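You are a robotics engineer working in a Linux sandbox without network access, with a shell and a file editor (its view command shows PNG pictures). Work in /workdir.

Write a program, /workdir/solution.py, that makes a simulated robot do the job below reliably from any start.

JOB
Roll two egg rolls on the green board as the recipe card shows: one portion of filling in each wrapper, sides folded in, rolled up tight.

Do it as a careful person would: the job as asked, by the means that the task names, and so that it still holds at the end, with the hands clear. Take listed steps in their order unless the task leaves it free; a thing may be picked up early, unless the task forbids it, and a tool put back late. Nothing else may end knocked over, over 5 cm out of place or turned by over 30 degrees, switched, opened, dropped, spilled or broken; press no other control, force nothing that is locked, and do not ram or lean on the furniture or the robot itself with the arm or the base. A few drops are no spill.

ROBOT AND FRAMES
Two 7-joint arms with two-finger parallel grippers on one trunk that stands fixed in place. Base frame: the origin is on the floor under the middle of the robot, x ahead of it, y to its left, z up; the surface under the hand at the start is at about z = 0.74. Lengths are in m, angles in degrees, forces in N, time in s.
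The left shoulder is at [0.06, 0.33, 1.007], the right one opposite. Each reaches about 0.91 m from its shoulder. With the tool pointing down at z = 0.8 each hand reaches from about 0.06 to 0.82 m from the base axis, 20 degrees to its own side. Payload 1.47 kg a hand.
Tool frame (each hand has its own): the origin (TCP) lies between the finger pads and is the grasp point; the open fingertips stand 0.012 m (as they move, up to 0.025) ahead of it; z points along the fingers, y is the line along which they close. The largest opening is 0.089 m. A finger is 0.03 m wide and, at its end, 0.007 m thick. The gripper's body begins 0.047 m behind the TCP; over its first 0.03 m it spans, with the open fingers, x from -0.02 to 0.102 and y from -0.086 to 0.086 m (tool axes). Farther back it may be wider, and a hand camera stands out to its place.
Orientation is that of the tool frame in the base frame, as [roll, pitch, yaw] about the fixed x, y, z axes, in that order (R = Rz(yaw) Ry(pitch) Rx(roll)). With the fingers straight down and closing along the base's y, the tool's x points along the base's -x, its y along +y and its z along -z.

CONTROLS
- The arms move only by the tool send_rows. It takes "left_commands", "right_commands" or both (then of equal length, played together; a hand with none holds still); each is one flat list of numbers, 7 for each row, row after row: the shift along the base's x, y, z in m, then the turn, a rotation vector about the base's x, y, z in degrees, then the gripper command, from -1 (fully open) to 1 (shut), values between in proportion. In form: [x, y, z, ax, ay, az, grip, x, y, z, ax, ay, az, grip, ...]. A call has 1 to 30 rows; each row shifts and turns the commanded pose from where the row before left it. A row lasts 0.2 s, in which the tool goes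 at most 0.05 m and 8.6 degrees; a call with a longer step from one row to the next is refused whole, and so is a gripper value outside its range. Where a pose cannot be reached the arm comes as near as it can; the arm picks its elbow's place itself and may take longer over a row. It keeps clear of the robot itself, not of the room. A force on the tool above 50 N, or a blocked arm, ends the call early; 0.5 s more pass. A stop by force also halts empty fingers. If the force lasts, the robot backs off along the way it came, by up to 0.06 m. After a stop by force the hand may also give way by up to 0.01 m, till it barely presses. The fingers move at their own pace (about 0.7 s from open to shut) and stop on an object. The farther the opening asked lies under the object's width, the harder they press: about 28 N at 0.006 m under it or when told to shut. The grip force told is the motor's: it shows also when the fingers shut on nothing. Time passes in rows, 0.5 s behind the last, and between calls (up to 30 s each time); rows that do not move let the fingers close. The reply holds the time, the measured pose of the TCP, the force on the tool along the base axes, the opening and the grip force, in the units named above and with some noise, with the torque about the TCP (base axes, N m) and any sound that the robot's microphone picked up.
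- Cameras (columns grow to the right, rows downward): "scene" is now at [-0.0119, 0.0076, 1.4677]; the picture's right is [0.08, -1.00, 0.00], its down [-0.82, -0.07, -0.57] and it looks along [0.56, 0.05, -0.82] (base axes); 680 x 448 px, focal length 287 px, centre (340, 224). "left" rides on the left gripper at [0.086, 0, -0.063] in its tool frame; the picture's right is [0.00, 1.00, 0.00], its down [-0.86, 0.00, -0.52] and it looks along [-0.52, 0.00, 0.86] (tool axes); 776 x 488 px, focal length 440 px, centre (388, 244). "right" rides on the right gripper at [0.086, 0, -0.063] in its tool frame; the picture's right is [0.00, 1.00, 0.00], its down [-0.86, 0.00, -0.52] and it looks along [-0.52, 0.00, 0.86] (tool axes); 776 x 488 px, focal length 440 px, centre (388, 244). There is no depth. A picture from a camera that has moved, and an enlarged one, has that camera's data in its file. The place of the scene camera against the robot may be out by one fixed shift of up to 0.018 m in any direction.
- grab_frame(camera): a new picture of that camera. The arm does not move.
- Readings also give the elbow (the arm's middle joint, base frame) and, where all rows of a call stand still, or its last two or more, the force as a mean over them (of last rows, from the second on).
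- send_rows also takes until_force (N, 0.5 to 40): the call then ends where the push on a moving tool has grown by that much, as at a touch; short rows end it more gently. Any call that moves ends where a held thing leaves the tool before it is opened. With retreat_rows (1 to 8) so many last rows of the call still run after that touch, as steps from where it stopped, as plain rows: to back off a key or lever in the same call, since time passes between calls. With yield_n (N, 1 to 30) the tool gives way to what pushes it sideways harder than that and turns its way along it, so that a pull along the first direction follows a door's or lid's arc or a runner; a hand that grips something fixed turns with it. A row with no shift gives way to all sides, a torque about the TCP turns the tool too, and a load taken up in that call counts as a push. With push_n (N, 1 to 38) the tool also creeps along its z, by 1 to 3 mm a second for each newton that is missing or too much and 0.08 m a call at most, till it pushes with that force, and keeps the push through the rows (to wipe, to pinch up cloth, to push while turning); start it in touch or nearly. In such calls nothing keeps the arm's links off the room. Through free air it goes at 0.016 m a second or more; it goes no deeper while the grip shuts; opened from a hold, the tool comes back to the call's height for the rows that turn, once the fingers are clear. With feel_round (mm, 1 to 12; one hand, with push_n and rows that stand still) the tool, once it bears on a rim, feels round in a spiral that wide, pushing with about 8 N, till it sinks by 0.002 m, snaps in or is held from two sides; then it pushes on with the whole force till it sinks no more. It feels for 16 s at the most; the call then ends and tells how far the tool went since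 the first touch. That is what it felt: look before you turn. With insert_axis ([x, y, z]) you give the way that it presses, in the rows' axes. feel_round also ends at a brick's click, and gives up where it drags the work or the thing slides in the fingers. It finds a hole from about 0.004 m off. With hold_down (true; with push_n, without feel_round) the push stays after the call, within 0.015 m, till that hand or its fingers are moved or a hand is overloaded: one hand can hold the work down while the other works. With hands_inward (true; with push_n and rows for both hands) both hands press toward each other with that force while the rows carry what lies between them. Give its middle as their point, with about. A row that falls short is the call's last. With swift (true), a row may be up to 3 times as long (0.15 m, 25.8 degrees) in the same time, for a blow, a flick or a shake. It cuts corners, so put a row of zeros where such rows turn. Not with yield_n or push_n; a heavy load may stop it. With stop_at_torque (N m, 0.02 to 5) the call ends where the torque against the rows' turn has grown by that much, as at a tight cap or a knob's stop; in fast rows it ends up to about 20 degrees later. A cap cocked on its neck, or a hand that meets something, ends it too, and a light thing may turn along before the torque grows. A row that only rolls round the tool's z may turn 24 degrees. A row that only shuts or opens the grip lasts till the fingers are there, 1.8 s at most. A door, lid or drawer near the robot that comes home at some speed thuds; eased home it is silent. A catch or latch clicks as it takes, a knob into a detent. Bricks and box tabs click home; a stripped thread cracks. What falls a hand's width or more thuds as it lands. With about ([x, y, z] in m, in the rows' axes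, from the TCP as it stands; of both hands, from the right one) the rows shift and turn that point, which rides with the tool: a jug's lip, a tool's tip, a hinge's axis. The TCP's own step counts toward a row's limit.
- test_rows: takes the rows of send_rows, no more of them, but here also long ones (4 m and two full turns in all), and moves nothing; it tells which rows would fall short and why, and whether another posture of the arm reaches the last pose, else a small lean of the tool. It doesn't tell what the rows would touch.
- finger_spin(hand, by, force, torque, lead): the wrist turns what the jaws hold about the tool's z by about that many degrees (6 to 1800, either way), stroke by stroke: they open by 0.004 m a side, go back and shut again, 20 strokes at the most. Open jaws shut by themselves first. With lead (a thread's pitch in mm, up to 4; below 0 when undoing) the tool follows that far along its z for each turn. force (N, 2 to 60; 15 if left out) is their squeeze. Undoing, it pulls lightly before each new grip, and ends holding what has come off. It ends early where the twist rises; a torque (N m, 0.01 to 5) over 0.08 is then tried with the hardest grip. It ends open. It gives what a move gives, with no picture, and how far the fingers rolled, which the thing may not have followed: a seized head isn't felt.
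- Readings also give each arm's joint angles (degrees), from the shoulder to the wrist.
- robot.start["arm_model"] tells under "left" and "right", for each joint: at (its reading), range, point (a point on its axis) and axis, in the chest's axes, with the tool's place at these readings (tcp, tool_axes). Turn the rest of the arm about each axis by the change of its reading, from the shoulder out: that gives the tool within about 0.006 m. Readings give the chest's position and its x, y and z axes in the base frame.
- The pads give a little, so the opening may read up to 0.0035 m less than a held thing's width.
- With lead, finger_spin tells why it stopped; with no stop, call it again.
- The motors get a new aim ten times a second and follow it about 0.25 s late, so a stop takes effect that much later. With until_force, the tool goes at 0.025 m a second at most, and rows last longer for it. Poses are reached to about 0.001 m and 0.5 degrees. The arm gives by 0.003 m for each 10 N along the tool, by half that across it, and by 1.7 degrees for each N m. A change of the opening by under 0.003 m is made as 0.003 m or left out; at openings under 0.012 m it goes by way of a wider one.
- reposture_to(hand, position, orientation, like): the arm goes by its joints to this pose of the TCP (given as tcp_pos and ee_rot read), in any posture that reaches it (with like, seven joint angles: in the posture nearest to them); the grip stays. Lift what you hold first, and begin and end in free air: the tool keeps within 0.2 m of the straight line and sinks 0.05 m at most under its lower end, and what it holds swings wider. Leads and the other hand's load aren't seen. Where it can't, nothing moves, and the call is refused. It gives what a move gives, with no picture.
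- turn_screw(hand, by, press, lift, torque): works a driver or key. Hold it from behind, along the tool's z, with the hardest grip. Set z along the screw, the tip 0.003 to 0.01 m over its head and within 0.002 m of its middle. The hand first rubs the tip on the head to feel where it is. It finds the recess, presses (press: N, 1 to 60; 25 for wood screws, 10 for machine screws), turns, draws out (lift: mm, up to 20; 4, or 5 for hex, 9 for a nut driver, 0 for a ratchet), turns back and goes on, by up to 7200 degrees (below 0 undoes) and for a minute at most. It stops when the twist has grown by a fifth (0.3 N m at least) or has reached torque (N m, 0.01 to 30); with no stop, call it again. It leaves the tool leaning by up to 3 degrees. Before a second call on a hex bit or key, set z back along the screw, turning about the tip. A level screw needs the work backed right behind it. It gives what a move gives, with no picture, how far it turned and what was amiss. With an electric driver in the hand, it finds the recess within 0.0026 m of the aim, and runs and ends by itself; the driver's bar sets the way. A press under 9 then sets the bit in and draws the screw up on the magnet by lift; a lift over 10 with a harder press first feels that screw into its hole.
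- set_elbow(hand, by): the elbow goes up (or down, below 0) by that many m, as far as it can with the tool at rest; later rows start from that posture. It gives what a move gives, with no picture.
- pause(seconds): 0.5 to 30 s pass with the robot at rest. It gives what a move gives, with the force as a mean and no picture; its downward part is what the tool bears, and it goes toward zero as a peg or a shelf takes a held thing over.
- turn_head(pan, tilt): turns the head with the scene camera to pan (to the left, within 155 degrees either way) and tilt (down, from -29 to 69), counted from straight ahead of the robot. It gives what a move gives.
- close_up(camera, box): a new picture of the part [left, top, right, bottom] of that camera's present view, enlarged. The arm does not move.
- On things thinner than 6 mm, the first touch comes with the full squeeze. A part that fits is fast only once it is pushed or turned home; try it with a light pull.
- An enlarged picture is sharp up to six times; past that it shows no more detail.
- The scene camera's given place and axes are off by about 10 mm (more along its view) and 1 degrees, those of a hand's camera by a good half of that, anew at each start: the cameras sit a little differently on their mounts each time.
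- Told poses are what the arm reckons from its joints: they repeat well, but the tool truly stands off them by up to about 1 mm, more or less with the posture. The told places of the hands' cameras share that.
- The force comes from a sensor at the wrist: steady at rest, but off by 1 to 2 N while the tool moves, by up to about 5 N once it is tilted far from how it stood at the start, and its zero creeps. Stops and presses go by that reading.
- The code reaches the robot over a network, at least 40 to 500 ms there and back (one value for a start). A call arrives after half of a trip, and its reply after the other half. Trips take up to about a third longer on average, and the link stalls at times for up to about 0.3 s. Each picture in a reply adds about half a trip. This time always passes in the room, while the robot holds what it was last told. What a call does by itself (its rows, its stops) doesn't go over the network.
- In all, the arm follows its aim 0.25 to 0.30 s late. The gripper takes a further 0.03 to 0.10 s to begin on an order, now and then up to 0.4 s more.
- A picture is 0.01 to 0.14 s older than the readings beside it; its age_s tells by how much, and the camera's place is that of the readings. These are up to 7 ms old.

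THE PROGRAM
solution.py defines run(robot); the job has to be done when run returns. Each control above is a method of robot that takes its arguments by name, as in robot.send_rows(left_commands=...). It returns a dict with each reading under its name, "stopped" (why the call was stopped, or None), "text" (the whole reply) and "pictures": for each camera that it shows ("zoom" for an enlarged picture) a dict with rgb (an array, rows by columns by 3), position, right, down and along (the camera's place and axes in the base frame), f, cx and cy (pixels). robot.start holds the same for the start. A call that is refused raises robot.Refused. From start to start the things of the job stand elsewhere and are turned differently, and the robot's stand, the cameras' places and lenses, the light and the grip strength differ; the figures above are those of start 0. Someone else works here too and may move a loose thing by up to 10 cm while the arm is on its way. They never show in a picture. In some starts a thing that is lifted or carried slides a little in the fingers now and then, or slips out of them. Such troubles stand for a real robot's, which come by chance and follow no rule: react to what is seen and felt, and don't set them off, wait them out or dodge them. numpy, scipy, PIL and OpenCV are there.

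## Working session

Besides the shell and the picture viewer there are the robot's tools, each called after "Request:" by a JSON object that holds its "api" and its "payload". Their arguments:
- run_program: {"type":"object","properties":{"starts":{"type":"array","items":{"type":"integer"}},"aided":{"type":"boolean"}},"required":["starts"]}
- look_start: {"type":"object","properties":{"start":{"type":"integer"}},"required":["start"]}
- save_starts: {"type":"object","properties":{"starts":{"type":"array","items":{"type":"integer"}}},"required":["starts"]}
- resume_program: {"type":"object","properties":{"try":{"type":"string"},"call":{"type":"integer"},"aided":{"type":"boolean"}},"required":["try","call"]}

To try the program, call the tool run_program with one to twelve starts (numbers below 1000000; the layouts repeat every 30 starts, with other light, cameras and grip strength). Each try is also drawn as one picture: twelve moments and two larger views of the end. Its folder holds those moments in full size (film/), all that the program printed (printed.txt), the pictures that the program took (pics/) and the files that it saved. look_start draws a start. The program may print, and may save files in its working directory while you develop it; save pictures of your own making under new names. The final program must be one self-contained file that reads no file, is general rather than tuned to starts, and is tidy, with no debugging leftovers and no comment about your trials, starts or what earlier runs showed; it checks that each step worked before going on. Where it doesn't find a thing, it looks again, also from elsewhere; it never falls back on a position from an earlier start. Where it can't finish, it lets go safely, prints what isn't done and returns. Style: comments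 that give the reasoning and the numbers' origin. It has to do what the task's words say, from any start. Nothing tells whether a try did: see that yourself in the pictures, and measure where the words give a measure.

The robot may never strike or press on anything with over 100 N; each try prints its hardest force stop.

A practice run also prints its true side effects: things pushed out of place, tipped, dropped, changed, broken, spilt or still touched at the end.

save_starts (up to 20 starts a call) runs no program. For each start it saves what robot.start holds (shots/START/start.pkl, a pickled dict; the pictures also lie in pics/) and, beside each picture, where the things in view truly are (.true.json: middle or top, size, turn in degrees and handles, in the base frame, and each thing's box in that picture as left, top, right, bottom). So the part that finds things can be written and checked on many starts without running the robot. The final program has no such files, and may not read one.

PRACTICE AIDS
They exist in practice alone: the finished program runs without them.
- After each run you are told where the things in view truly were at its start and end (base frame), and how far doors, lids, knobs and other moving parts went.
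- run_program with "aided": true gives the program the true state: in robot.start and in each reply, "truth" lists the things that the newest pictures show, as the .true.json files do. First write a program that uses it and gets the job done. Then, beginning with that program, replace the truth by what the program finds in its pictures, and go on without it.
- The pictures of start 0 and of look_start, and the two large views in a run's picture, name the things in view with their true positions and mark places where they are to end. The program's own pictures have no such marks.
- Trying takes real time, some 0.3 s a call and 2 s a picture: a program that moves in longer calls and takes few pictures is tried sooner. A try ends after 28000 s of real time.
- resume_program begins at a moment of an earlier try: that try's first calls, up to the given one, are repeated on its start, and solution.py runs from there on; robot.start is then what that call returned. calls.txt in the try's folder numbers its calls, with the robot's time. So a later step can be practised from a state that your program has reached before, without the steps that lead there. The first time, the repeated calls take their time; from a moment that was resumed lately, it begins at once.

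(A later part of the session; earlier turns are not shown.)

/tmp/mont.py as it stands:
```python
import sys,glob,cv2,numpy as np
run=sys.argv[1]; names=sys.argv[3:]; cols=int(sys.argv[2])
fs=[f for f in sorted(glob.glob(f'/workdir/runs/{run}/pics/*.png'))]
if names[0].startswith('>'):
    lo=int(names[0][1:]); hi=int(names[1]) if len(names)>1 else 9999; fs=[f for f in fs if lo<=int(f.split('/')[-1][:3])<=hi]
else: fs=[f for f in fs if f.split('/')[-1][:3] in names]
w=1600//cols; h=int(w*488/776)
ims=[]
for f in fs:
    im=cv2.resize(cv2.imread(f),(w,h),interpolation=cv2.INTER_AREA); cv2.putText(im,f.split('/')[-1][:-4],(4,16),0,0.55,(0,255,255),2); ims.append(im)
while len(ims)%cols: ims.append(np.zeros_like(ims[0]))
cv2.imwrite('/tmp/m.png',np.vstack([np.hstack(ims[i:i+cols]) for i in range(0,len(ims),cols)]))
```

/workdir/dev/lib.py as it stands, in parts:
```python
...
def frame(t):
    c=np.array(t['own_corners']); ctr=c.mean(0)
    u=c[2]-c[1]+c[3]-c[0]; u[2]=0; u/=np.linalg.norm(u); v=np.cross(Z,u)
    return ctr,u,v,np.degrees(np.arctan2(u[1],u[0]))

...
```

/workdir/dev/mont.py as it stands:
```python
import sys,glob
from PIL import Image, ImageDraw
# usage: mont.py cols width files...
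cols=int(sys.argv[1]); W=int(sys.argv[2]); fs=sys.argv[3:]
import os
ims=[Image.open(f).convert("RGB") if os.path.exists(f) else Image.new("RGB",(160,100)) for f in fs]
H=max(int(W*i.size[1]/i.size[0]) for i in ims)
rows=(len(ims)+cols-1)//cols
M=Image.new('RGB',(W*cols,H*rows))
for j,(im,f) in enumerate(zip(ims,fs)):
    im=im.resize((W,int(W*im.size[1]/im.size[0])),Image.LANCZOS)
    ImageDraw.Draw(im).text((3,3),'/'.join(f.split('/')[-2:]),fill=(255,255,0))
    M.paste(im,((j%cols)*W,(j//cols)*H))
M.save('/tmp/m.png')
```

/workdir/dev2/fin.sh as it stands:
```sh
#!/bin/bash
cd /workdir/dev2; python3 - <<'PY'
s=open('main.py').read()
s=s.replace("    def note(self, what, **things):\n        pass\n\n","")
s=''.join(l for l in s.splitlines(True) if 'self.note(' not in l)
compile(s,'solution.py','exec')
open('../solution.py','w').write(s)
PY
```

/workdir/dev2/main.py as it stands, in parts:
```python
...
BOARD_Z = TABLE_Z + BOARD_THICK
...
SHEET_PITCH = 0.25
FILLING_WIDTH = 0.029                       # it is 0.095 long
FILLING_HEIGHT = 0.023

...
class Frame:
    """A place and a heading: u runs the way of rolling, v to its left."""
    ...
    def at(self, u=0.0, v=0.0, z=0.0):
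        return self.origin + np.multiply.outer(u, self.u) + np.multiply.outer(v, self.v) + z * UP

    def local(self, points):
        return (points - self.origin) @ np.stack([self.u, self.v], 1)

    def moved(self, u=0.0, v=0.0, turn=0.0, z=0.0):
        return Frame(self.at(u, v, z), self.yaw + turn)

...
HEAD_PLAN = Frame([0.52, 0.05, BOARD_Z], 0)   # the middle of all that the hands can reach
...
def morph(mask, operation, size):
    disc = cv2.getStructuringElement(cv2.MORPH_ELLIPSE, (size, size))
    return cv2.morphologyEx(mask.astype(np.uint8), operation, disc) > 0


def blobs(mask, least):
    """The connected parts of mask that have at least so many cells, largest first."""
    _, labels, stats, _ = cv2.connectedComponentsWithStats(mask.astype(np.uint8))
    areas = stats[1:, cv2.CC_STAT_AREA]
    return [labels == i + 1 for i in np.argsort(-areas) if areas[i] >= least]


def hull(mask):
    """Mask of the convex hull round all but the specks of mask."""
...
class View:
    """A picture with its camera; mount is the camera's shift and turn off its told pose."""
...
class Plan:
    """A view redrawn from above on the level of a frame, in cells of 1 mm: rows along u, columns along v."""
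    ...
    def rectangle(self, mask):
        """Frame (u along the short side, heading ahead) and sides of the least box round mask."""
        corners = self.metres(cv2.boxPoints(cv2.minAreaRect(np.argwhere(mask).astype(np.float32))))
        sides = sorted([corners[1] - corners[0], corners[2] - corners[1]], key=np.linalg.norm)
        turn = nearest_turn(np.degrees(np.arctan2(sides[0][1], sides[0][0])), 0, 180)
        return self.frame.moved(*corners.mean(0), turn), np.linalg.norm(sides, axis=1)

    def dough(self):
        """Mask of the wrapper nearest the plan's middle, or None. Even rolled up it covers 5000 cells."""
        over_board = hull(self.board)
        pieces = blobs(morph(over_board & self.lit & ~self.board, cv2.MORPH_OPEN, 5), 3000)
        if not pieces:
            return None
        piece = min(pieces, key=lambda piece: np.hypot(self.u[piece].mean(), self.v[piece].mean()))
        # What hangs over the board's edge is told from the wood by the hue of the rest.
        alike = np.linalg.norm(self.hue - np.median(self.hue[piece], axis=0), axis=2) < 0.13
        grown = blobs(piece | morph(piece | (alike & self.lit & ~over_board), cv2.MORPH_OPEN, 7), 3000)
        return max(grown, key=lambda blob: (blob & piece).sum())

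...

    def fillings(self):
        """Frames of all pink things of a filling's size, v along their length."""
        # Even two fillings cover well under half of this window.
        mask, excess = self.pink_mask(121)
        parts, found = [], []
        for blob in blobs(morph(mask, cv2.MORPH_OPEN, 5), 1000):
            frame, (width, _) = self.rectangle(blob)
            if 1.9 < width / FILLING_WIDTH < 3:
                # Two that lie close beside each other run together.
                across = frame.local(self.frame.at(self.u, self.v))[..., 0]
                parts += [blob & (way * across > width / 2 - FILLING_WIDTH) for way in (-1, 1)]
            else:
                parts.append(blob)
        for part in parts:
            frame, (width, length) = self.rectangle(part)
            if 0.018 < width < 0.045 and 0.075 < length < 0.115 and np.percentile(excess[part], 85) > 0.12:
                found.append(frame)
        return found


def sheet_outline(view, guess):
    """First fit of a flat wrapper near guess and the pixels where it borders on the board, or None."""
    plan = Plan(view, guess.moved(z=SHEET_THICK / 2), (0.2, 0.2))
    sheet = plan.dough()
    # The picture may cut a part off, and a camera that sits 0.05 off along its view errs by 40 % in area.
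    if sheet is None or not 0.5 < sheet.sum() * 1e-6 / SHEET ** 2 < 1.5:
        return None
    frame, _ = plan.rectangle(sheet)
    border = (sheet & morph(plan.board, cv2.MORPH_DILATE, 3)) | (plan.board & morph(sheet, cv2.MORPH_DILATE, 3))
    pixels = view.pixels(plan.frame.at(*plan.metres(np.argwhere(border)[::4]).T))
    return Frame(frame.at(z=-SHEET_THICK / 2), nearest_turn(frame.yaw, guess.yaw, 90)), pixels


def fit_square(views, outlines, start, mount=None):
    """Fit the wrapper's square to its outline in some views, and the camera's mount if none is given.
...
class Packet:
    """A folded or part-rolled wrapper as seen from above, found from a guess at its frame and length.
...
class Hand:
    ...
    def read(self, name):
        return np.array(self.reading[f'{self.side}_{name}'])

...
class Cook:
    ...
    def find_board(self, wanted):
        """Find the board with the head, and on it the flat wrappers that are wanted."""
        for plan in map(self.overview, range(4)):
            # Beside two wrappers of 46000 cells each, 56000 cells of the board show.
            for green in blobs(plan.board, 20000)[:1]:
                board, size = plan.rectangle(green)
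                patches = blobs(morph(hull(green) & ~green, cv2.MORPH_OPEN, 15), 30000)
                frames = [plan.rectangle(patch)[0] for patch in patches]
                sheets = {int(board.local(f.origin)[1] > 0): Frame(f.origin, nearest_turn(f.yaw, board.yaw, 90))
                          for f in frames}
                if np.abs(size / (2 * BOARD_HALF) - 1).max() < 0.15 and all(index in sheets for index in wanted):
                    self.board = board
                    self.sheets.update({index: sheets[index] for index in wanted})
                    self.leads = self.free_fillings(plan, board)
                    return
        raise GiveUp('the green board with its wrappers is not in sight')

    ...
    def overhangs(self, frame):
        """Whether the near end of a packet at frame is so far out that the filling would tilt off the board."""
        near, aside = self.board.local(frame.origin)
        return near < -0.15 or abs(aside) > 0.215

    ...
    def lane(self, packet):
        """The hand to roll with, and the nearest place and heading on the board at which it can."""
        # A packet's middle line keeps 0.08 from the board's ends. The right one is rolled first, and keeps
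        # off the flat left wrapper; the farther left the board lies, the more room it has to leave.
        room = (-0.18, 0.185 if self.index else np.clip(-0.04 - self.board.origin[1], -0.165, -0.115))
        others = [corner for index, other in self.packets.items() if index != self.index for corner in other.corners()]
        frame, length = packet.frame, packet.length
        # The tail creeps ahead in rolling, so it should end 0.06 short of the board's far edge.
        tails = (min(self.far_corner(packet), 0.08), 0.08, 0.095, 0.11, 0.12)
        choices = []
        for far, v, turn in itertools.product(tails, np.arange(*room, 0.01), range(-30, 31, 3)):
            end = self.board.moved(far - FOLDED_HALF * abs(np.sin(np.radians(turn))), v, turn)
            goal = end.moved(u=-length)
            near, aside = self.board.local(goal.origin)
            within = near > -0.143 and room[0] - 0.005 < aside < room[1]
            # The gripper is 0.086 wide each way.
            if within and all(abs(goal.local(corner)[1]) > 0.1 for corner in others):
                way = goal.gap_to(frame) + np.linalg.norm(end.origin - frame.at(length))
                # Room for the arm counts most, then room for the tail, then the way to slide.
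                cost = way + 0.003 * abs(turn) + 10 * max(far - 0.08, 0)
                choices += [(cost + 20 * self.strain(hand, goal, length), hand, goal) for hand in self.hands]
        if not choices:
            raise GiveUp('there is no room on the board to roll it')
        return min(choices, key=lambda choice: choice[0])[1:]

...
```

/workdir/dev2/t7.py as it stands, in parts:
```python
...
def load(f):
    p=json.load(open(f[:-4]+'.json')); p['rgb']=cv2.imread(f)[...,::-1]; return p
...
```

View /tmp/m22.png

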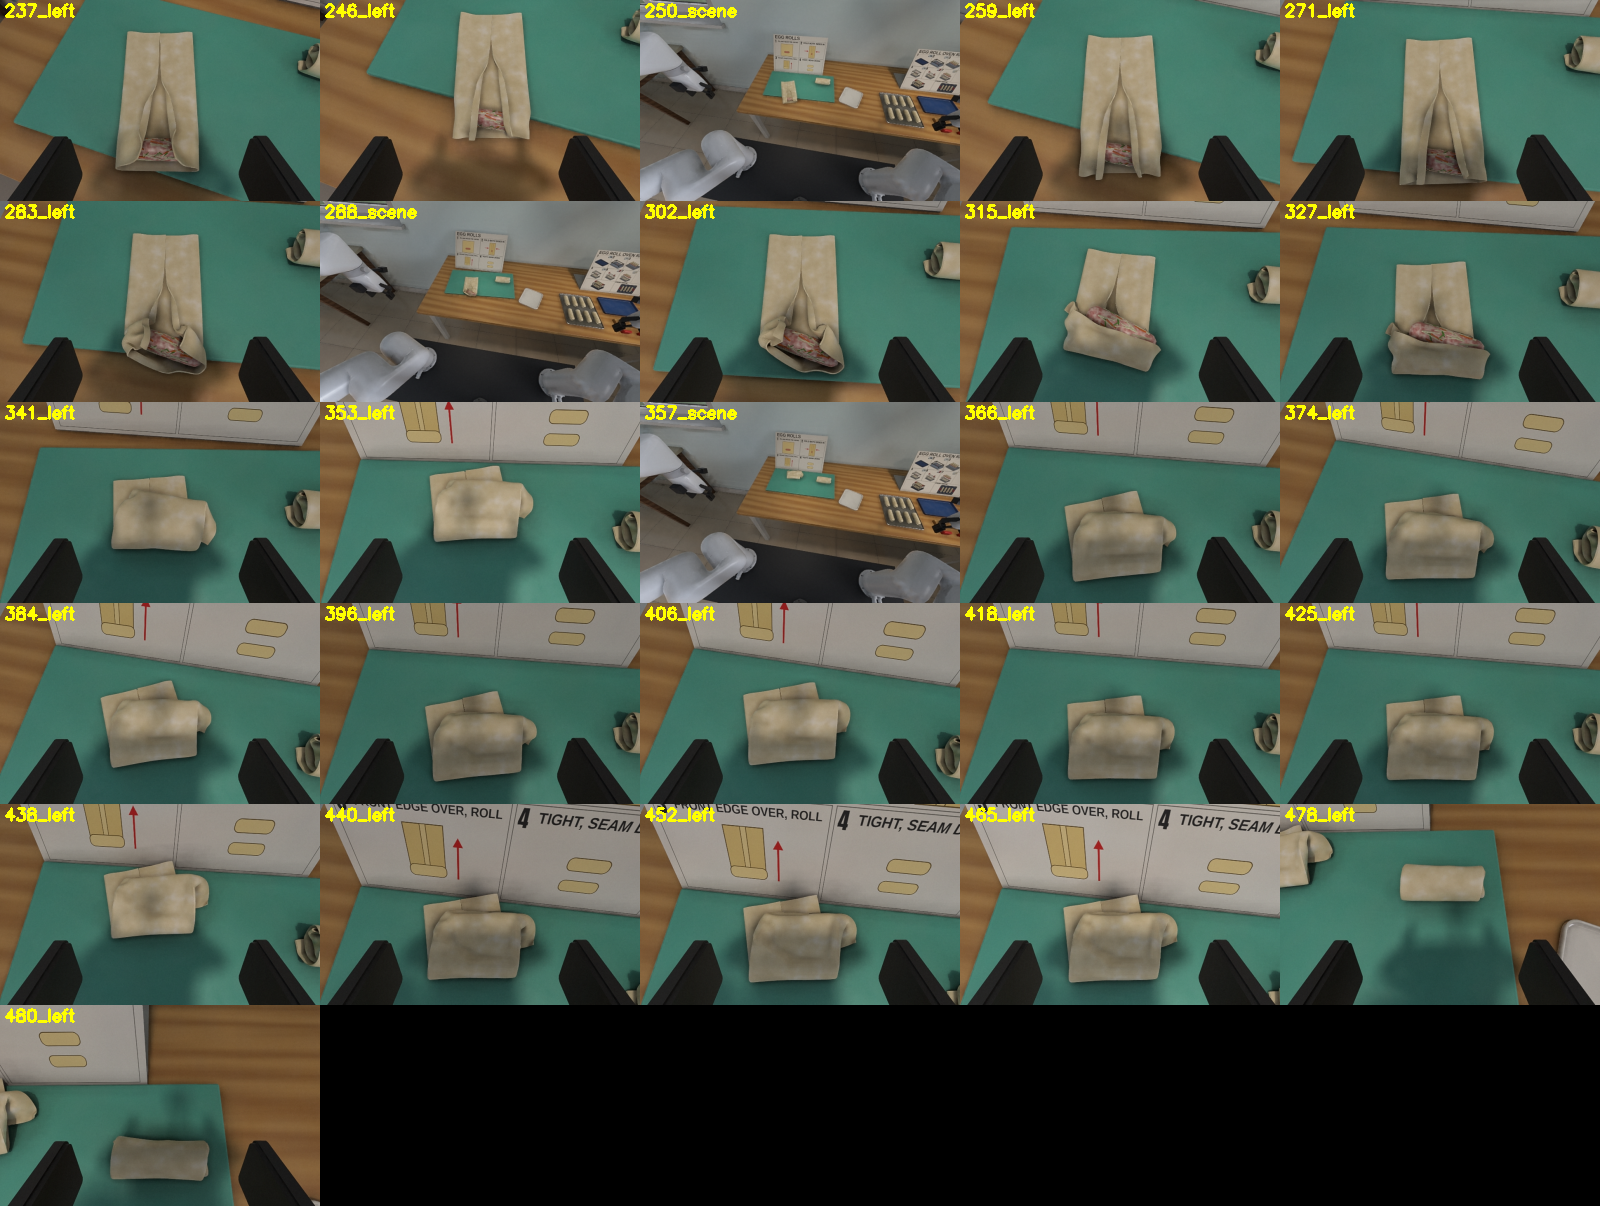

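View /tmp/m19.png

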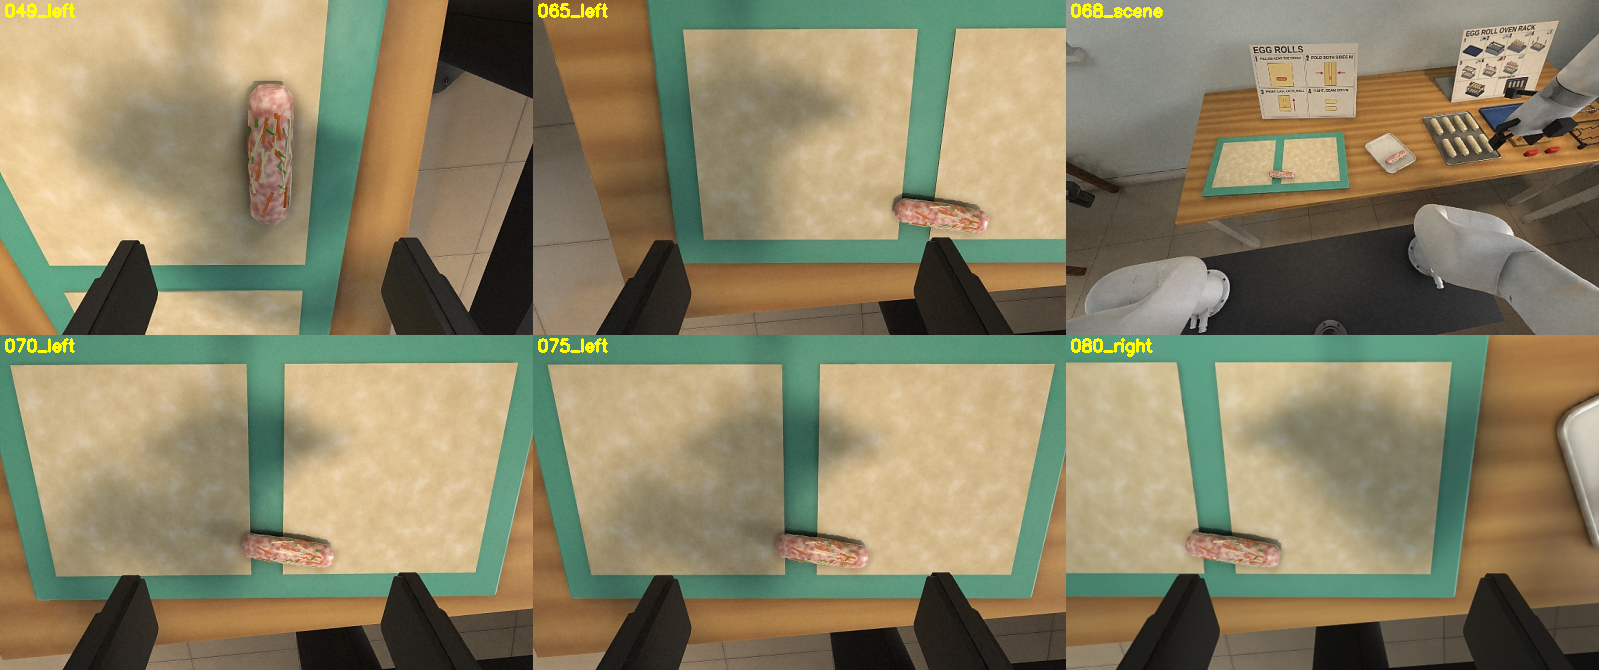

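```bash
cd /workdir/dev2; cat > /tmp/b22.py <<'PY'
import sys,json,glob,cv2,numpy as np
sys.path.insert(0,'/workdir/dev2')
from main import *
def pic(f):
    d=json.load(open(f[:-4]+'.json')); d['rgb']=cv2.imread(f)[...,::-1]; return d
R='/workdir/runs/125_start22/pics/'
for n in ('005','072','250','288','357'):
    plan=Plan(View(pic(R+n+'_scene.png')),HEAD_PLAN,(0.42,0.65))
    g=blobs(plan.board,20000)[0]; b,s=plan.rectangle(g); print(n,b.origin.round(3),round(b.yaw,1),s.round(3))
for n in ('214','237','246','259','271','283','302','315','327','341','353','366'):
    v=View(pic(R+n+'_left.png'))
    plan=Plan(v,Frame([0.62,0.2,BOARD_Z],2),(0.3,0.2))
    g=morph(plan.board,cv2.MORPH_OPEN,5)
    col=[np.flatnonzero(g[:,c]) for c in (90,110,290,310)]
    print(n,'eye',v.eye.round(3),'near edge',[round(0.62-0.3+c.min()*0.001,3) if len(c) else None for c in col],'far',[round(0.62-0.3+c.max()*0.001,3) if len(c) else None for c in col], end=' ')
    try:
        p=Packet(v,Frame([v.eye[0]-0.015,v.eye[1],BOARD_Z],np.degrees(np.arctan2(-v.axes[0,0]*-1,-v.axes[1,0]))),0.2); print('packet',p.frame.origin.round(3),round(p.frame.yaw),round(p.length,3),round(p.core,3))
    except Exception as e: print(e)
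PY
python3 /tmp/b22.py; grep -n grab_frame ../runs/125_start22/calls.txt | sed -n 24,42p; sed -n 205,260p ../runs/125_start22/calls.txt | tr '\n' ';'
```

```text
005 [0.535 0.111 0.752] 1.3 [0.268 0.511]
072 [0.536 0.111 0.752] 1.3 [0.268 0.511]
250 [0.627 0.114 0.752] 1.2 [0.271 0.51 ]
288 [0.666 0.115 0.752] 3.1 [0.274 0.51 ]
357 [0.686 0.11  0.752] -0.7 [0.27  0.509]
214 eye [0.626 0.252 1.063] near edge [np.float64(0.425), np.float64(0.425), np.float64(0.425), np.float64(0.425)] far [np.float64(0.699), np.float64(0.699), np.float64(0.699), np.float64(0.699)] packet [0.461 0.247 0.752] 1 0.214 0.021
237 eye [0.434 0.168 1.016] near edge [np.float64(0.421), np.float64(0.421), np.float64(0.421), np.float64(0.424)] far [np.float64(0.711), np.float64(0.711), np.float64(0.706), np.float64(0.699)] packet [0.423 0.167 0.752] 19 0.224 0.028
246 eye [0.438 0.172 1.017] near edge [np.float64(0.518), np.float64(0.518), np.float64(0.517), np.float64(0.517)] far [np.float64(0.77), np.float64(0.764), np.float64(0.713), np.float64(0.707)] packet [0.474 0.168 0.752] 18 0.222 0.028
259 eye [0.486 0.174 1.016] near edge [np.float64(0.517), np.float64(0.517), np.float64(0.516), np.float64(0.516)] far [np.float64(0.809), np.float64(0.809), np.float64(0.764), np.float64(0.758)] packet [0.476 0.169 0.752] 18 0.218 0.028
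271 eye [0.532 0.189 1.016] near edge [np.float64(0.516), np.float64(0.516), np.float64(0.515), np.float64(0.536)] far [np.float64(0.806), np.float64(0.806), np.float64(0.806), np.float64(0.806)] packet [0.508 0.182 0.752] 9 0.224 0.029
283 eye [0.543 0.189 1.016] near edge [np.float64(0.557), np.float64(0.556), np.float64(0.55), np.float64(0.549)] far [np.float64(0.85), np.float64(0.847), np.float64(0.827), np.float64(0.824)] packet [0.536 0.186 0.752] 7 0.218 0.034
302 eye [0.571 0.191 1.016] near edge [np.float64(0.556), np.float64(0.555), np.float64(0.549), np.float64(0.568)] far [np.float64(0.847), np.float64(0.846), np.float64(0.84), np.float64(0.839)] packet [0.569 0.192 0.752] 6 0.212 0.03
315 eye [0.618 0.197 1.016] near edge [np.float64(0.574), np.float64(0.573), np.float64(0.562), np.float64(0.61)] far [np.float64(0.844), np.float64(0.844), np.float64(0.837), np.float64(0.837)] packet [0.619 0.219 0.752] -9 0.171 0.052
327 eye [0.618 0.182 1.017] near edge [np.float64(0.577), np.float64(0.576), np.float64(0.561), np.float64(0.633)] far [np.float64(0.844), np.float64(0.844), np.float64(0.837), np.float64(0.837)] packet [0.604 0.186 0.752] 4 0.17 0.052
341 eye [0.654 0.192 1.017] near edge [np.float64(0.609), np.float64(0.608), np.float64(0.6), np.float64(0.66)] far [np.float64(0.843), np.float64(0.842), np.float64(0.836), np.float64(0.835)] packet [0.672 0.189 0.752] 2 0.113 0.024
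353 eye [0.704 0.192 1.016] near edge [np.float64(0.657), np.float64(0.657), np.float64(0.657), np.float64(0.722)] far [np.float64(0.862), np.float64(0.863), np.float64(0.869), np.float64(0.87)] packet [0.738 0.187 0.752] 4 0.115 0.024
366 eye [0.691 0.19  1.017] near edge [np.float64(0.649), np.float64(0.648), np.float64(0.638), np.float64(0.712)] far [np.float64(0.863), np.float64(0.863), np.float64(0.869), np.float64(0.87)] packet [0.68  0.178 0.752] 11 0.115 0.024
159:159 319.4 s grab_frame
169:169 335.5 s grab_frame
179:179 351.7 s grab_frame
200:200 391.9 s grab_frame
208:208 405.7 s grab_frame
212:212 414.6 s grab_frame
221:221 434.4 s grab_frame
232:232 459.3 s grab_frame
243:243 479.5 s grab_frame
247:247 488.6 s grab_frame
260:260 516.0 s grab_frame
273:273 540.6 s grab_frame
284:284 568.3 s grab_frame
297:297 592.4 s grab_frame
308:308 611.3 s grab_frame
312:312 621.1 s grab_frame
321:321 644.0 s grab_frame
328:328 657.7 s grab_frame
338:338 675.0 s grab_frame
205 401.1 s send_rows;206 403.3 s send_rows;207 405.6 s send_rows;208 405.7 s grab_frame;209 408.0 s send_rows;210 410.6 s send_rows;211 414.5 s send_rows;212 414.6 s grab_frame;213 418.8 s send_rows;214 421.4 s reposture_to;215 423.9 s send_rows;216 425.1 s send_rows;217 426.9 s send_rows;218 429.2 s send_rows;219 431.7 s send_rows;220 434.3 s send_rows;221 434.4 s grab_frame;222 437.2 s send_rows;223 439.8 s send_rows;224 442.9 s send_rows;225 445.5 s send_rows;226 446.8 s send_rows;227 449.0 s send_rows;228 450.5 s send_rows;229 454.1 s send_rows;230 456.8 s reposture_to;231 459.2 s send_rows;232 459.3 s grab_frame;233 461.5 s send_rows;234 462.8 s send_rows;235 464.6 s send_rows;236 466.6 s send_rows;237 467.7 s send_rows;238 470.3 s send_rows;239 472.9 s send_rows;240 475.4 s send_rows;241 476.9 s send_rows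;242 479.4 s send_rows;243 479.5 s grab_frame;244 482.0 s send_rows;245 484.7 s send_rows;246 488.5 s send_rows;247 488.6 s grab_frame;248 492.8 s send_rows;249 495.4 s reposture_to;250 498.1 s send_rows;251 499.3 s send_rows;252 501.1 s send_rows;253 503.4 s send_rows;254 504.5 s send_rows;255 507.1 s send_rows;256 509.8 s send_rows;257 512.2 s send_rows;258 513.4 s send_rows;259 515.9 s send_rows;260 516.0 s grab_frame;
```

```bash
cd /workdir; cat > /tmp/lastp.py <<'PY'
import sys,glob,cv2,numpy as np
run=sys.argv[1]
ds=sorted(glob.glob('/workdir/runs/%s_*'%run),key=lambda x:int(x.split('start')[1]))
tiles=[]
for d in ds:
    fs=[f for f in sorted(glob.glob(d+'/pics/*.png')) if 'scene' not in f]
    import json
    P=[np.array(json.load(open(f[:-4]+'.json'))['position']) for f in fs]
    # last view (right roll) and the last view that stands well to its left (left roll)
    k=max([i for i in range(len(fs)) if P[i][1]>P[-1][1]+0.12],default=len(fs)-1)
    for f in (fs[k],fs[-1]):
        im=cv2.imread(f)[200:470,172:604]; im=cv2.resize(im,(266,166),interpolation=cv2.INTER_AREA)
        cv2.putText(im,d.split('start')[1]+' '+f.split('/')[-1][:-4],(4,16),0,.5,(0,0,255),2); tiles.append(im)
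while len(tiles)%6: tiles.append(np.zeros_like(tiles[0]))
cv2.imwrite('/tmp/m.png',np.vstack([np.hstack(tiles[i:i+6]) for i in range(0,len(tiles),6)]))
PY
python3 /tmp/lastp.py 125
```

```text
(no output)
```

View /tmp/m.png

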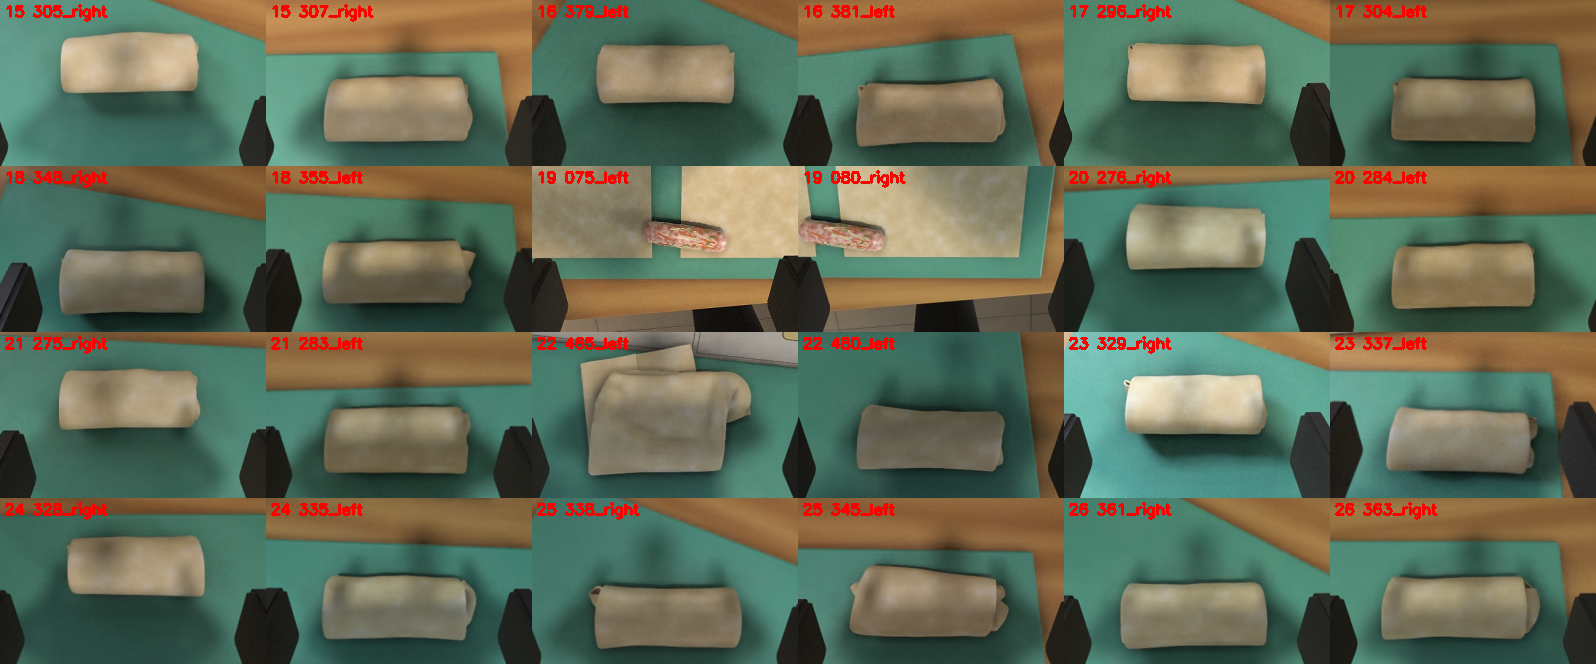

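```bash
cd /workdir/dev2; python3 /tmp/mont.py 125_start22 2 237 259 271 283; python3 - <<'PY'
s=open('main.py').read()
s=s.replace('''    def dough(self):
        """Mask of the wrapper nearest the plan's middle, or None. Even rolled up it covers 5000 cells."""
        over_board = hull(self.board)
        pieces = blobs(morph(over_board & self.lit & ~self.board, cv2.MORPH_OPEN, 5), 3000)
        if not pieces:
            return None
        piece = min(pieces, key=lambda piece: np.hypot(self.u[piece].mean(), self.v[piece].mean()))
        # What hangs over the board's edge is told from the wood by the hue of the rest.
        alike = np.linalg.norm(self.hue - np.median(self.hue[piece], axis=0), axis=2) < 0.13
        grown = blobs(piece | morph(piece | (alike & self.lit & ~over_board), cv2.MORPH_OPEN, 7), 3000)
''','''    def dough(self, but=False):
        """Mask of the wrapper nearest the plan's middle, or None. Even rolled up it covers 5000 cells.

        but: a mask of cells to leave out.
        """
        over_board, seen = hull(self.board), self.lit & np.logical_not(but)
        pieces = blobs(morph(over_board & seen & ~self.board, cv2.MORPH_OPEN, 5), 3000)
        if not pieces:
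            return None
        piece = min(pieces, key=lambda piece: np.hypot(self.u[piece].mean(), self.v[piece].mean()))
        # What hangs over the board's edge is told from the wood by the hue of the rest.
        alike = np.linalg.norm(self.hue - np.median(self.hue[piece], axis=0), axis=2) < 0.13
        grown = blobs(piece | morph(piece | (alike & seen & ~over_board), cv2.MORPH_OPEN, 7), 3000)
''')
s=s.replace('''    def fillings(self):
        """Frames''','''    def under_fillings(self):
        """Mask of what the fillings cover, with 6 mm to spare. One that has slipped may join the two wrappers."""
        covered = np.zeros(self.u.shape, bool)
        for filling in self.fillings():
            u, v = np.abs(filling.local(self.frame.at(self.u, self.v))).transpose(2, 0, 1)
            covered |= (u < FILLING_WIDTH / 2 + 0.006) & (v < FILLING_LENGTH / 2 + 0.006)
        return covered

    def fillings(self):
        """Frames''')
s=s.replace('''FILLING_WIDTH = 0.029                       # it is 0.095 long
''','''FILLING_LENGTH = 0.095
FILLING_WIDTH = 0.029
''')
s=s.replace('''    sheet = plan.dough()
    # The picture may cut''','''    sheet = plan.dough(but=plan.under_fillings())
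    # The picture may cut''')
s=s.replace('''                patches = blobs(morph(hull(green) & ~green, cv2.MORPH_OPEN, 15), 30000)
''','''                patches = blobs(morph(hull(green) & ~green & ~plan.under_fillings(), cv2.MORPH_OPEN, 15), 30000)
''')
open('main.py','w').write(s)
PY
cat > /tmp/t19.py <<'PY'
import sys,json,glob,cv2,numpy as np,time
sys.path.insert(0,'/workdir/dev2')
from main import *
def pic(f):
    d=json.load(open(f[:-4]+'.json')); d['rgb']=cv2.imread(f)[...,::-1]; return d
R='/workdir/runs/125_start19/pics/'
for f in sorted(glob.glob(R+'*scene.png'))[1:]:
    t=time.time(); plan=Plan(View(pic(f)),HEAD_PLAN,(0.42,0.65))
    green=blobs(plan.board,20000)[0]; b,s=plan.rectangle(green)
    patches = blobs(morph(hull(green) & ~green & ~plan.under_fillings(), cv2.MORPH_OPEN, 15), 30000)
    print(f[-13:],b.origin.round(3),round(b.yaw,1),s.round(3),[(p.sum(),plan.rectangle(p)[0].origin.round(3)[:2]) for p in patches],[x.origin.round(3)[:2] for x in plan.fillings()],round(time.time()-t,2))
for n,g in (('025_left',(0.507,0.237)),('065_left',(0.507,0.237)),('070_left',(0.507,0.237)),('080_right',(0.481,-0.012))):
    v=View(pic(R+n+'.png')); G=Frame([*g,BOARD_Z],-6)
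    fo=sheet_outline(v,G)
    if fo:
        fr,m,miss=fit_square([v],[fo[1]],fo[0]); print(n,fo[0].origin.round(3),fr.origin.round(3),round(fr.yaw,1),round(miss,4))
    else: print(n,None)
PY
python3 /tmp/t19.py
```

```text
005_scene.png [0.494 0.123 0.752] -4.8 [0.286 0.53 ] [(np.int64(49698), array([ 0.488, -0.001])), (np.int64(48815), array([0.509, 0.251]))] [array([ 0.447, -0.34 ]), array([ 0.514, -0.312]), array([0.831, 0.045])] 0.47
068_scene.png [0.494 0.123 0.752] -4.9 [0.287 0.53 ] [(np.int64(48034), array([0.509, 0.251])), (np.int64(47435), array([ 0.488, -0.001]))] [array([0.427, 0.114]), array([ 0.447, -0.34 ]), array([0.831, 0.045])] 0.37
073_scene.png [0.494 0.123 0.752] -4.9 [0.287 0.53 ] [(np.int64(48053), array([0.509, 0.251])), (np.int64(47396), array([ 0.488, -0.001]))] [array([0.428, 0.113]), array([ 0.446, -0.339]), array([0.832, 0.045])] 0.35
078_scene.png [0.494 0.123 0.752] -4.9 [0.287 0.53 ] [(np.int64(48023), array([0.509, 0.251])), (np.int64(47452), array([ 0.488, -0.001]))] [array([0.427, 0.114]), array([ 0.446, -0.339]), array([0.831, 0.046])] 0.32
083_scene.png [0.494 0.123 0.752] -4.8 [0.287 0.53 ] [(np.int64(48067), array([0.509, 0.251])), (np.int64(47452), array([ 0.488, -0.001]))] [array([0.428, 0.113]), array([ 0.447, -0.339]), array([0.831, 0.045])] 0.54
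085_scene.png [0.494 0.122 0.752] -5.0 [0.287 0.531] [(np.int64(48309), array([0.509, 0.25 ])), (np.int64(47409), array([ 0.487, -0.002]))] [array([0.426, 0.112]), array([ 0.445, -0.342]), array([0.83 , 0.041])] 0.38
087_scene.png [0.488 0.12  0.752] -4.8 [0.284 0.525] [(np.int64(46721), array([0.503, 0.247])), (np.int64(46382), array([ 0.482, -0.002]))] [array([0.422, 0.112]), array([ 0.442, -0.339]), array([0.82 , 0.043])] 0.38
089_scene.png [0.498 0.124 0.752] -5.3 [0.288 0.535] [(np.int64(49443), array([0.515, 0.252])), (np.int64(47922), array([ 0.491, -0.002]))] [array([ 0.446, -0.342]), array([0.43 , 0.111]), array([0.838, 0.037])] 0.37
025_left [0.503 0.237 0.752] [0.504 0.236 0.752] -5.6 0.0006
065_left [0.503 0.237 0.752] [0.505 0.237 0.752] -5.4 0.0006
070_left [0.501 0.236 0.752] [0.504 0.236 0.752] -5.4 0.0006
080_right [ 0.485 -0.016  0.752] [ 0.485 -0.017  0.752] -5.8 0.0005
```

View /tmp/m.png

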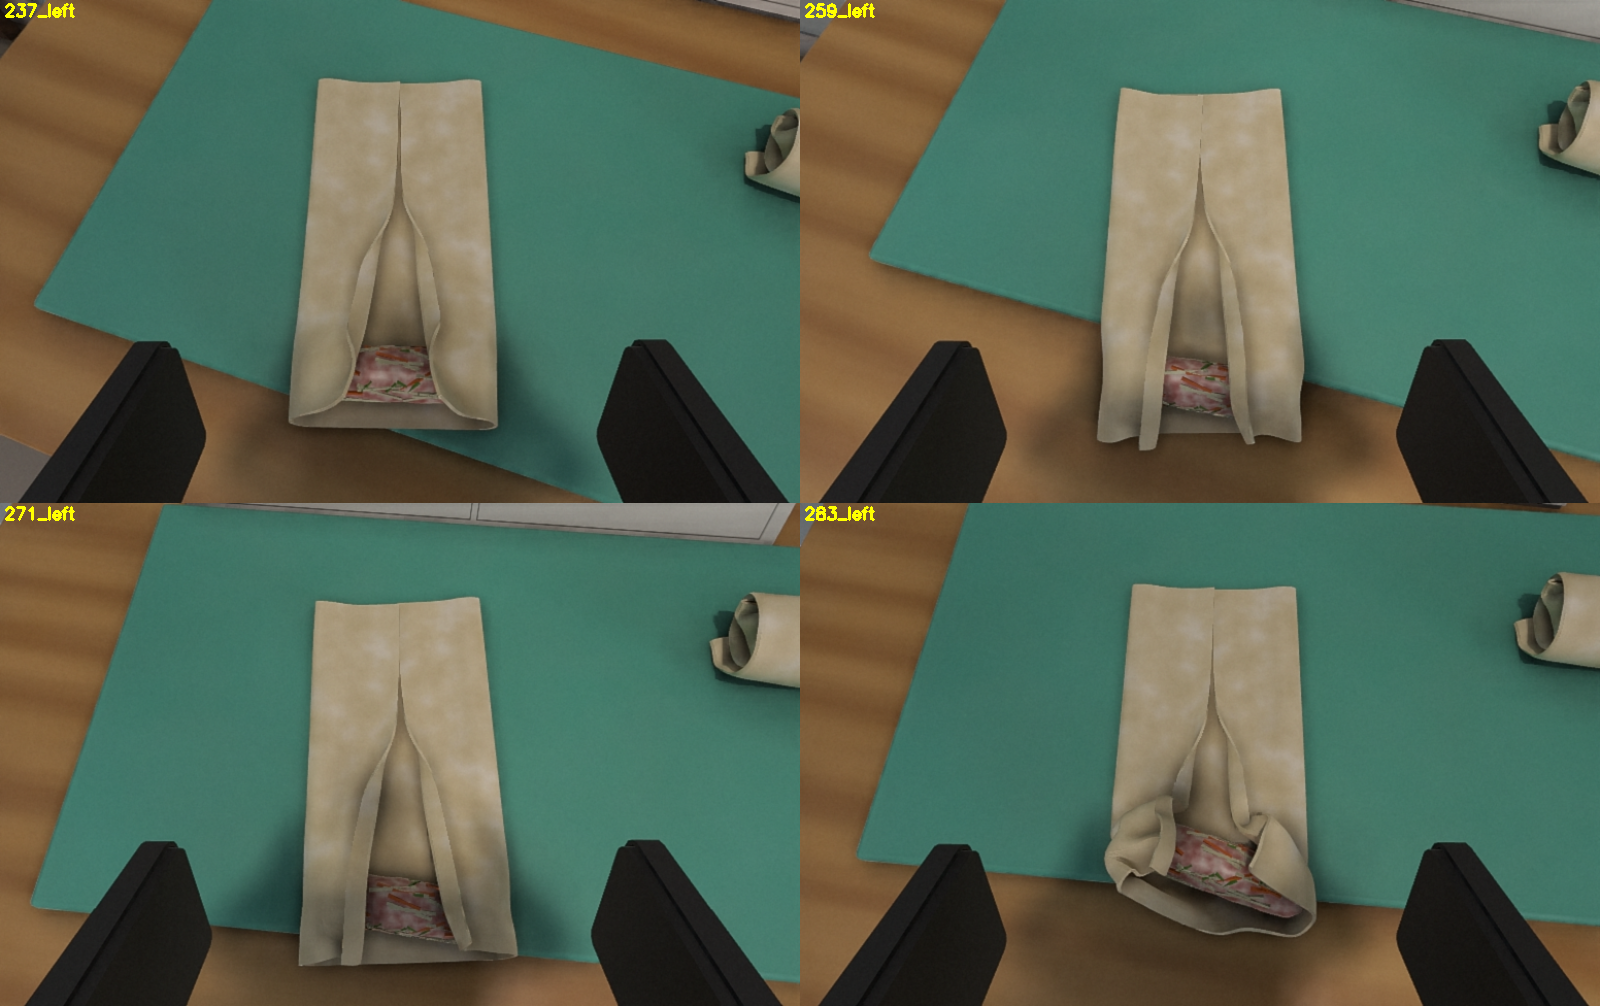

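```bash
cd /workdir/dev2; python3 - <<'PY'
s=open('main.py').read()
s=s.replace('''        choices = []
        for far, v, turn in''','''        # The lip may just reach the board's near edge. Where it has hung over that, it is bent and the filling
        # has shifted, so it is brought well onto the board.
        nearest = -0.128 if self.overhangs(frame) else -0.143
        choices = []
        for far, v, turn in''')
s=s.replace("within = near > -0.143 and room","within = near > nearest and room")
open('main.py','w').write(s)
PY
diff main_v13.py main.py; cat > /tmp/reg.py <<'PY'
import sys,json,glob,cv2,numpy as np,time
sys.path.insert(0,'/workdir/dev2')
import main as N, main_v13 as O
from multiprocessing import Pool
cv2.setNumThreads(1)
def pic(f):
    d=json.load(open(f[:-4]+'.json')); d['rgb']=cv2.imread(f)[...,::-1]; return d
def one(d):
    out=[]
    fs=sorted(glob.glob(d+'/pics/*.png'))
    sc=[f for f in fs if 'scene' in f][1]
    plan=N.Plan(N.View(pic(sc)),N.HEAD_PLAN,(0.42,0.65)); green=N.blobs(plan.board,20000)[0]
    patches=N.blobs(N.morph(N.hull(green)&~green&~plan.under_fillings(),cv2.MORPH_OPEN,15),30000)
    out.append('%s patches %s'%(d[-7:],[int(p.sum()) for p in patches]))
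    for f in [f for f in fs if 'scene' not in f][8:18]:
        p=pic(f)
        if p['position'][2]<1.02: continue
        yaw=np.degrees(np.arctan2(p['right'][0],-p['right'][1]))
        r=[]
        for M in (O,N):
            G=M.Frame([*p['position'][:2],M.BOARD_Z],yaw).moved(u=-0.06); v=M.View(p); fo=M.sheet_outline(v,G)
            r.append(M.fit_square([v],[fo[1]],fo[0]) if fo else None)
        if all(r) and r[0][2]<0.002: out.append('%.4f/%.1f/%.4f'%(np.linalg.norm(r[0][0].origin-r[1][0].origin),r[0][0].yaw-r[1][0].yaw,r[1][2]))
        elif r[0] and r[0][2]<0.002: out.append('LOST '+f)
    return ' '.join(out)
for o in Pool(6).map(one,sorted(glob.glob('/workdir/runs/125_*'))): print(o)
PY
timeout 100 python3 /tmp/reg.py
```

```text
31c31,32
< FILLING_WIDTH = 0.029                       # it is 0.095 long
---
> FILLING_LENGTH = 0.095
> FILLING_WIDTH = 0.029
195,198c196,202
<     def dough(self):
<         """Mask of the wrapper nearest the plan's middle, or None. Even rolled up it covers 5000 cells."""
<         over_board = hull(self.board)
<         pieces = blobs(morph(over_board & self.lit & ~self.board, cv2.MORPH_OPEN, 5), 3000)
---
>     def dough(self, but=False):
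>         """Mask of the wrapper nearest the plan's middle, or None. Even rolled up it covers 5000 cells.
> 
>         but: a mask of cells to leave out.
>         """
>         over_board, seen = hull(self.board), self.lit & np.logical_not(but)
>         pieces = blobs(morph(over_board & seen & ~self.board, cv2.MORPH_OPEN, 5), 3000)
204c208
<         grown = blobs(piece | morph(piece | (alike & self.lit & ~over_board), cv2.MORPH_OPEN, 7), 3000)
---
>         grown = blobs(piece | morph(piece | (alike & seen & ~over_board), cv2.MORPH_OPEN, 7), 3000)
215a220,227
>     def under_fillings(self):
>         """Mask of what the fillings cover, with 6 mm to spare. One that has slipped may join the two wrappers."""
>         covered = np.zeros(self.u.shape, bool)
>         for filling in self.fillings():
>             u, v = np.abs(filling.local(self.frame.at(self.u, self.v))).transpose(2, 0, 1)
>             covered |= (u < FILLING_WIDTH / 2 + 0.006) & (v < FILLING_LENGTH / 2 + 0.006)
>         return covered
> 
239c251
<     sheet = plan.dough()
---
>     sheet = plan.dough(but=plan.under_fillings())
605c617
<                 patches = blobs(morph(hull(green) & ~green, cv2.MORPH_OPEN, 15), 30000)
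---
>                 patches = blobs(morph(hull(green) & ~green & ~plan.under_fillings(), cv2.MORPH_OPEN, 15), 30000)
986a999,1001
>         # The lip may just reach the board's near edge. Where it has hung over that, it is bent and the filling
>         # has shifted, so it is brought well onto the board.
>         nearest = -0.128 if self.overhangs(frame) else -0.143
992c1007
<             within = near > -0.143 and room[0] - 0.005 < aside < room[1]
---
>             within = near > nearest and room[0] - 0.005 < aside < room[1]
start15 patches [44593, 43895] 0.0000/0.0/0.0005 0.0006/0.2/0.0004 0.0000/0.0/0.0005 0.0027/0.0/0.0005 0.0018/0.1/0.0005 0.0000/0.0/0.0013
start16 patches [45757, 45356] 0.0000/0.0/0.0005 0.0000/0.0/0.0005 0.0004/0.1/0.0006 0.0000/0.0/0.0005 0.0000/0.0/0.0005
start17 patches [46990, 46170] 0.0000/0.0/0.0005 0.0010/0.1/0.0004 0.0000/0.0/0.0005 0.0010/0.2/0.0005 0.0000/0.0/0.0008 0.0000/0.0/0.0010
start18 patches [48047, 47822] 0.0000/0.0/0.0005 0.0000/0.0/0.0005 0.0011/0.0/0.0005 0.0010/0.2/0.0005 0.0000/0.0/0.0006
start19 patches [49698, 48815] 0.0000/0.0/0.0005
start20 patches [45730, 45418] 0.0000/0.0/0.0005 0.0008/0.0/0.0005 0.0000/0.0/0.0005 0.0007/-0.1/0.0005 0.0000/0.0/0.0006
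start21 patches [46327, 45973] 0.0000/0.0/0.0005 0.0001/-0.0/0.0005 0.0000/0.0/0.0005 0.0008/0.0/0.0005 0.0000/0.0/0.0005 0.0000/0.0/0.0012
start22 patches [45284, 45023] 0.0000/0.0/0.0005 0.0003/0.0/0.0005 0.0000/0.0/0.0005 0.0009/0.2/0.0004 0.0000/0.0/0.0006 0.0000/0.0/0.0012
start23 patches [47457, 47287] 0.0000/0.0/0.0006 0.0000/0.0/0.0005 0.0016/0.0/0.0005 0.0000/0.0/0.0005 0.0013/-0.1/0.0005 0.0000/0.0/0.0005
start24 patches [44683, 44404] 0.0000/0.0/0.0005 0.0000/0.0/0.0006 0.0007/-0.0/0.0006 0.0016/0.0/0.0005 0.0000/0.0/0.0005
start25 patches [51473, 50848] 0.0000/0.0/0.0005 0.0019/-0.1/0.0004 0.0000/0.0/0.0005 0.0025/0.0/0.0005 0.0000/0.0/0.0005
start26 patches [48090, 47612] 0.0000/0.0/0.0005 0.0003/0.1/0.0006 0.0000/0.0/0.0005 0.0016/-0.1/0.0005
```

```bash
cd /workdir/dev2; cp main.py main_v14.py; ./fin.sh; python3 undef.py ../solution.py; awk 'length>120' ../solution.py; grep -n "note\|truth\|open(" ../solution.py
```

```text
undefined set()
attrs set()
unused {'__init__', 'run', '_'}
```

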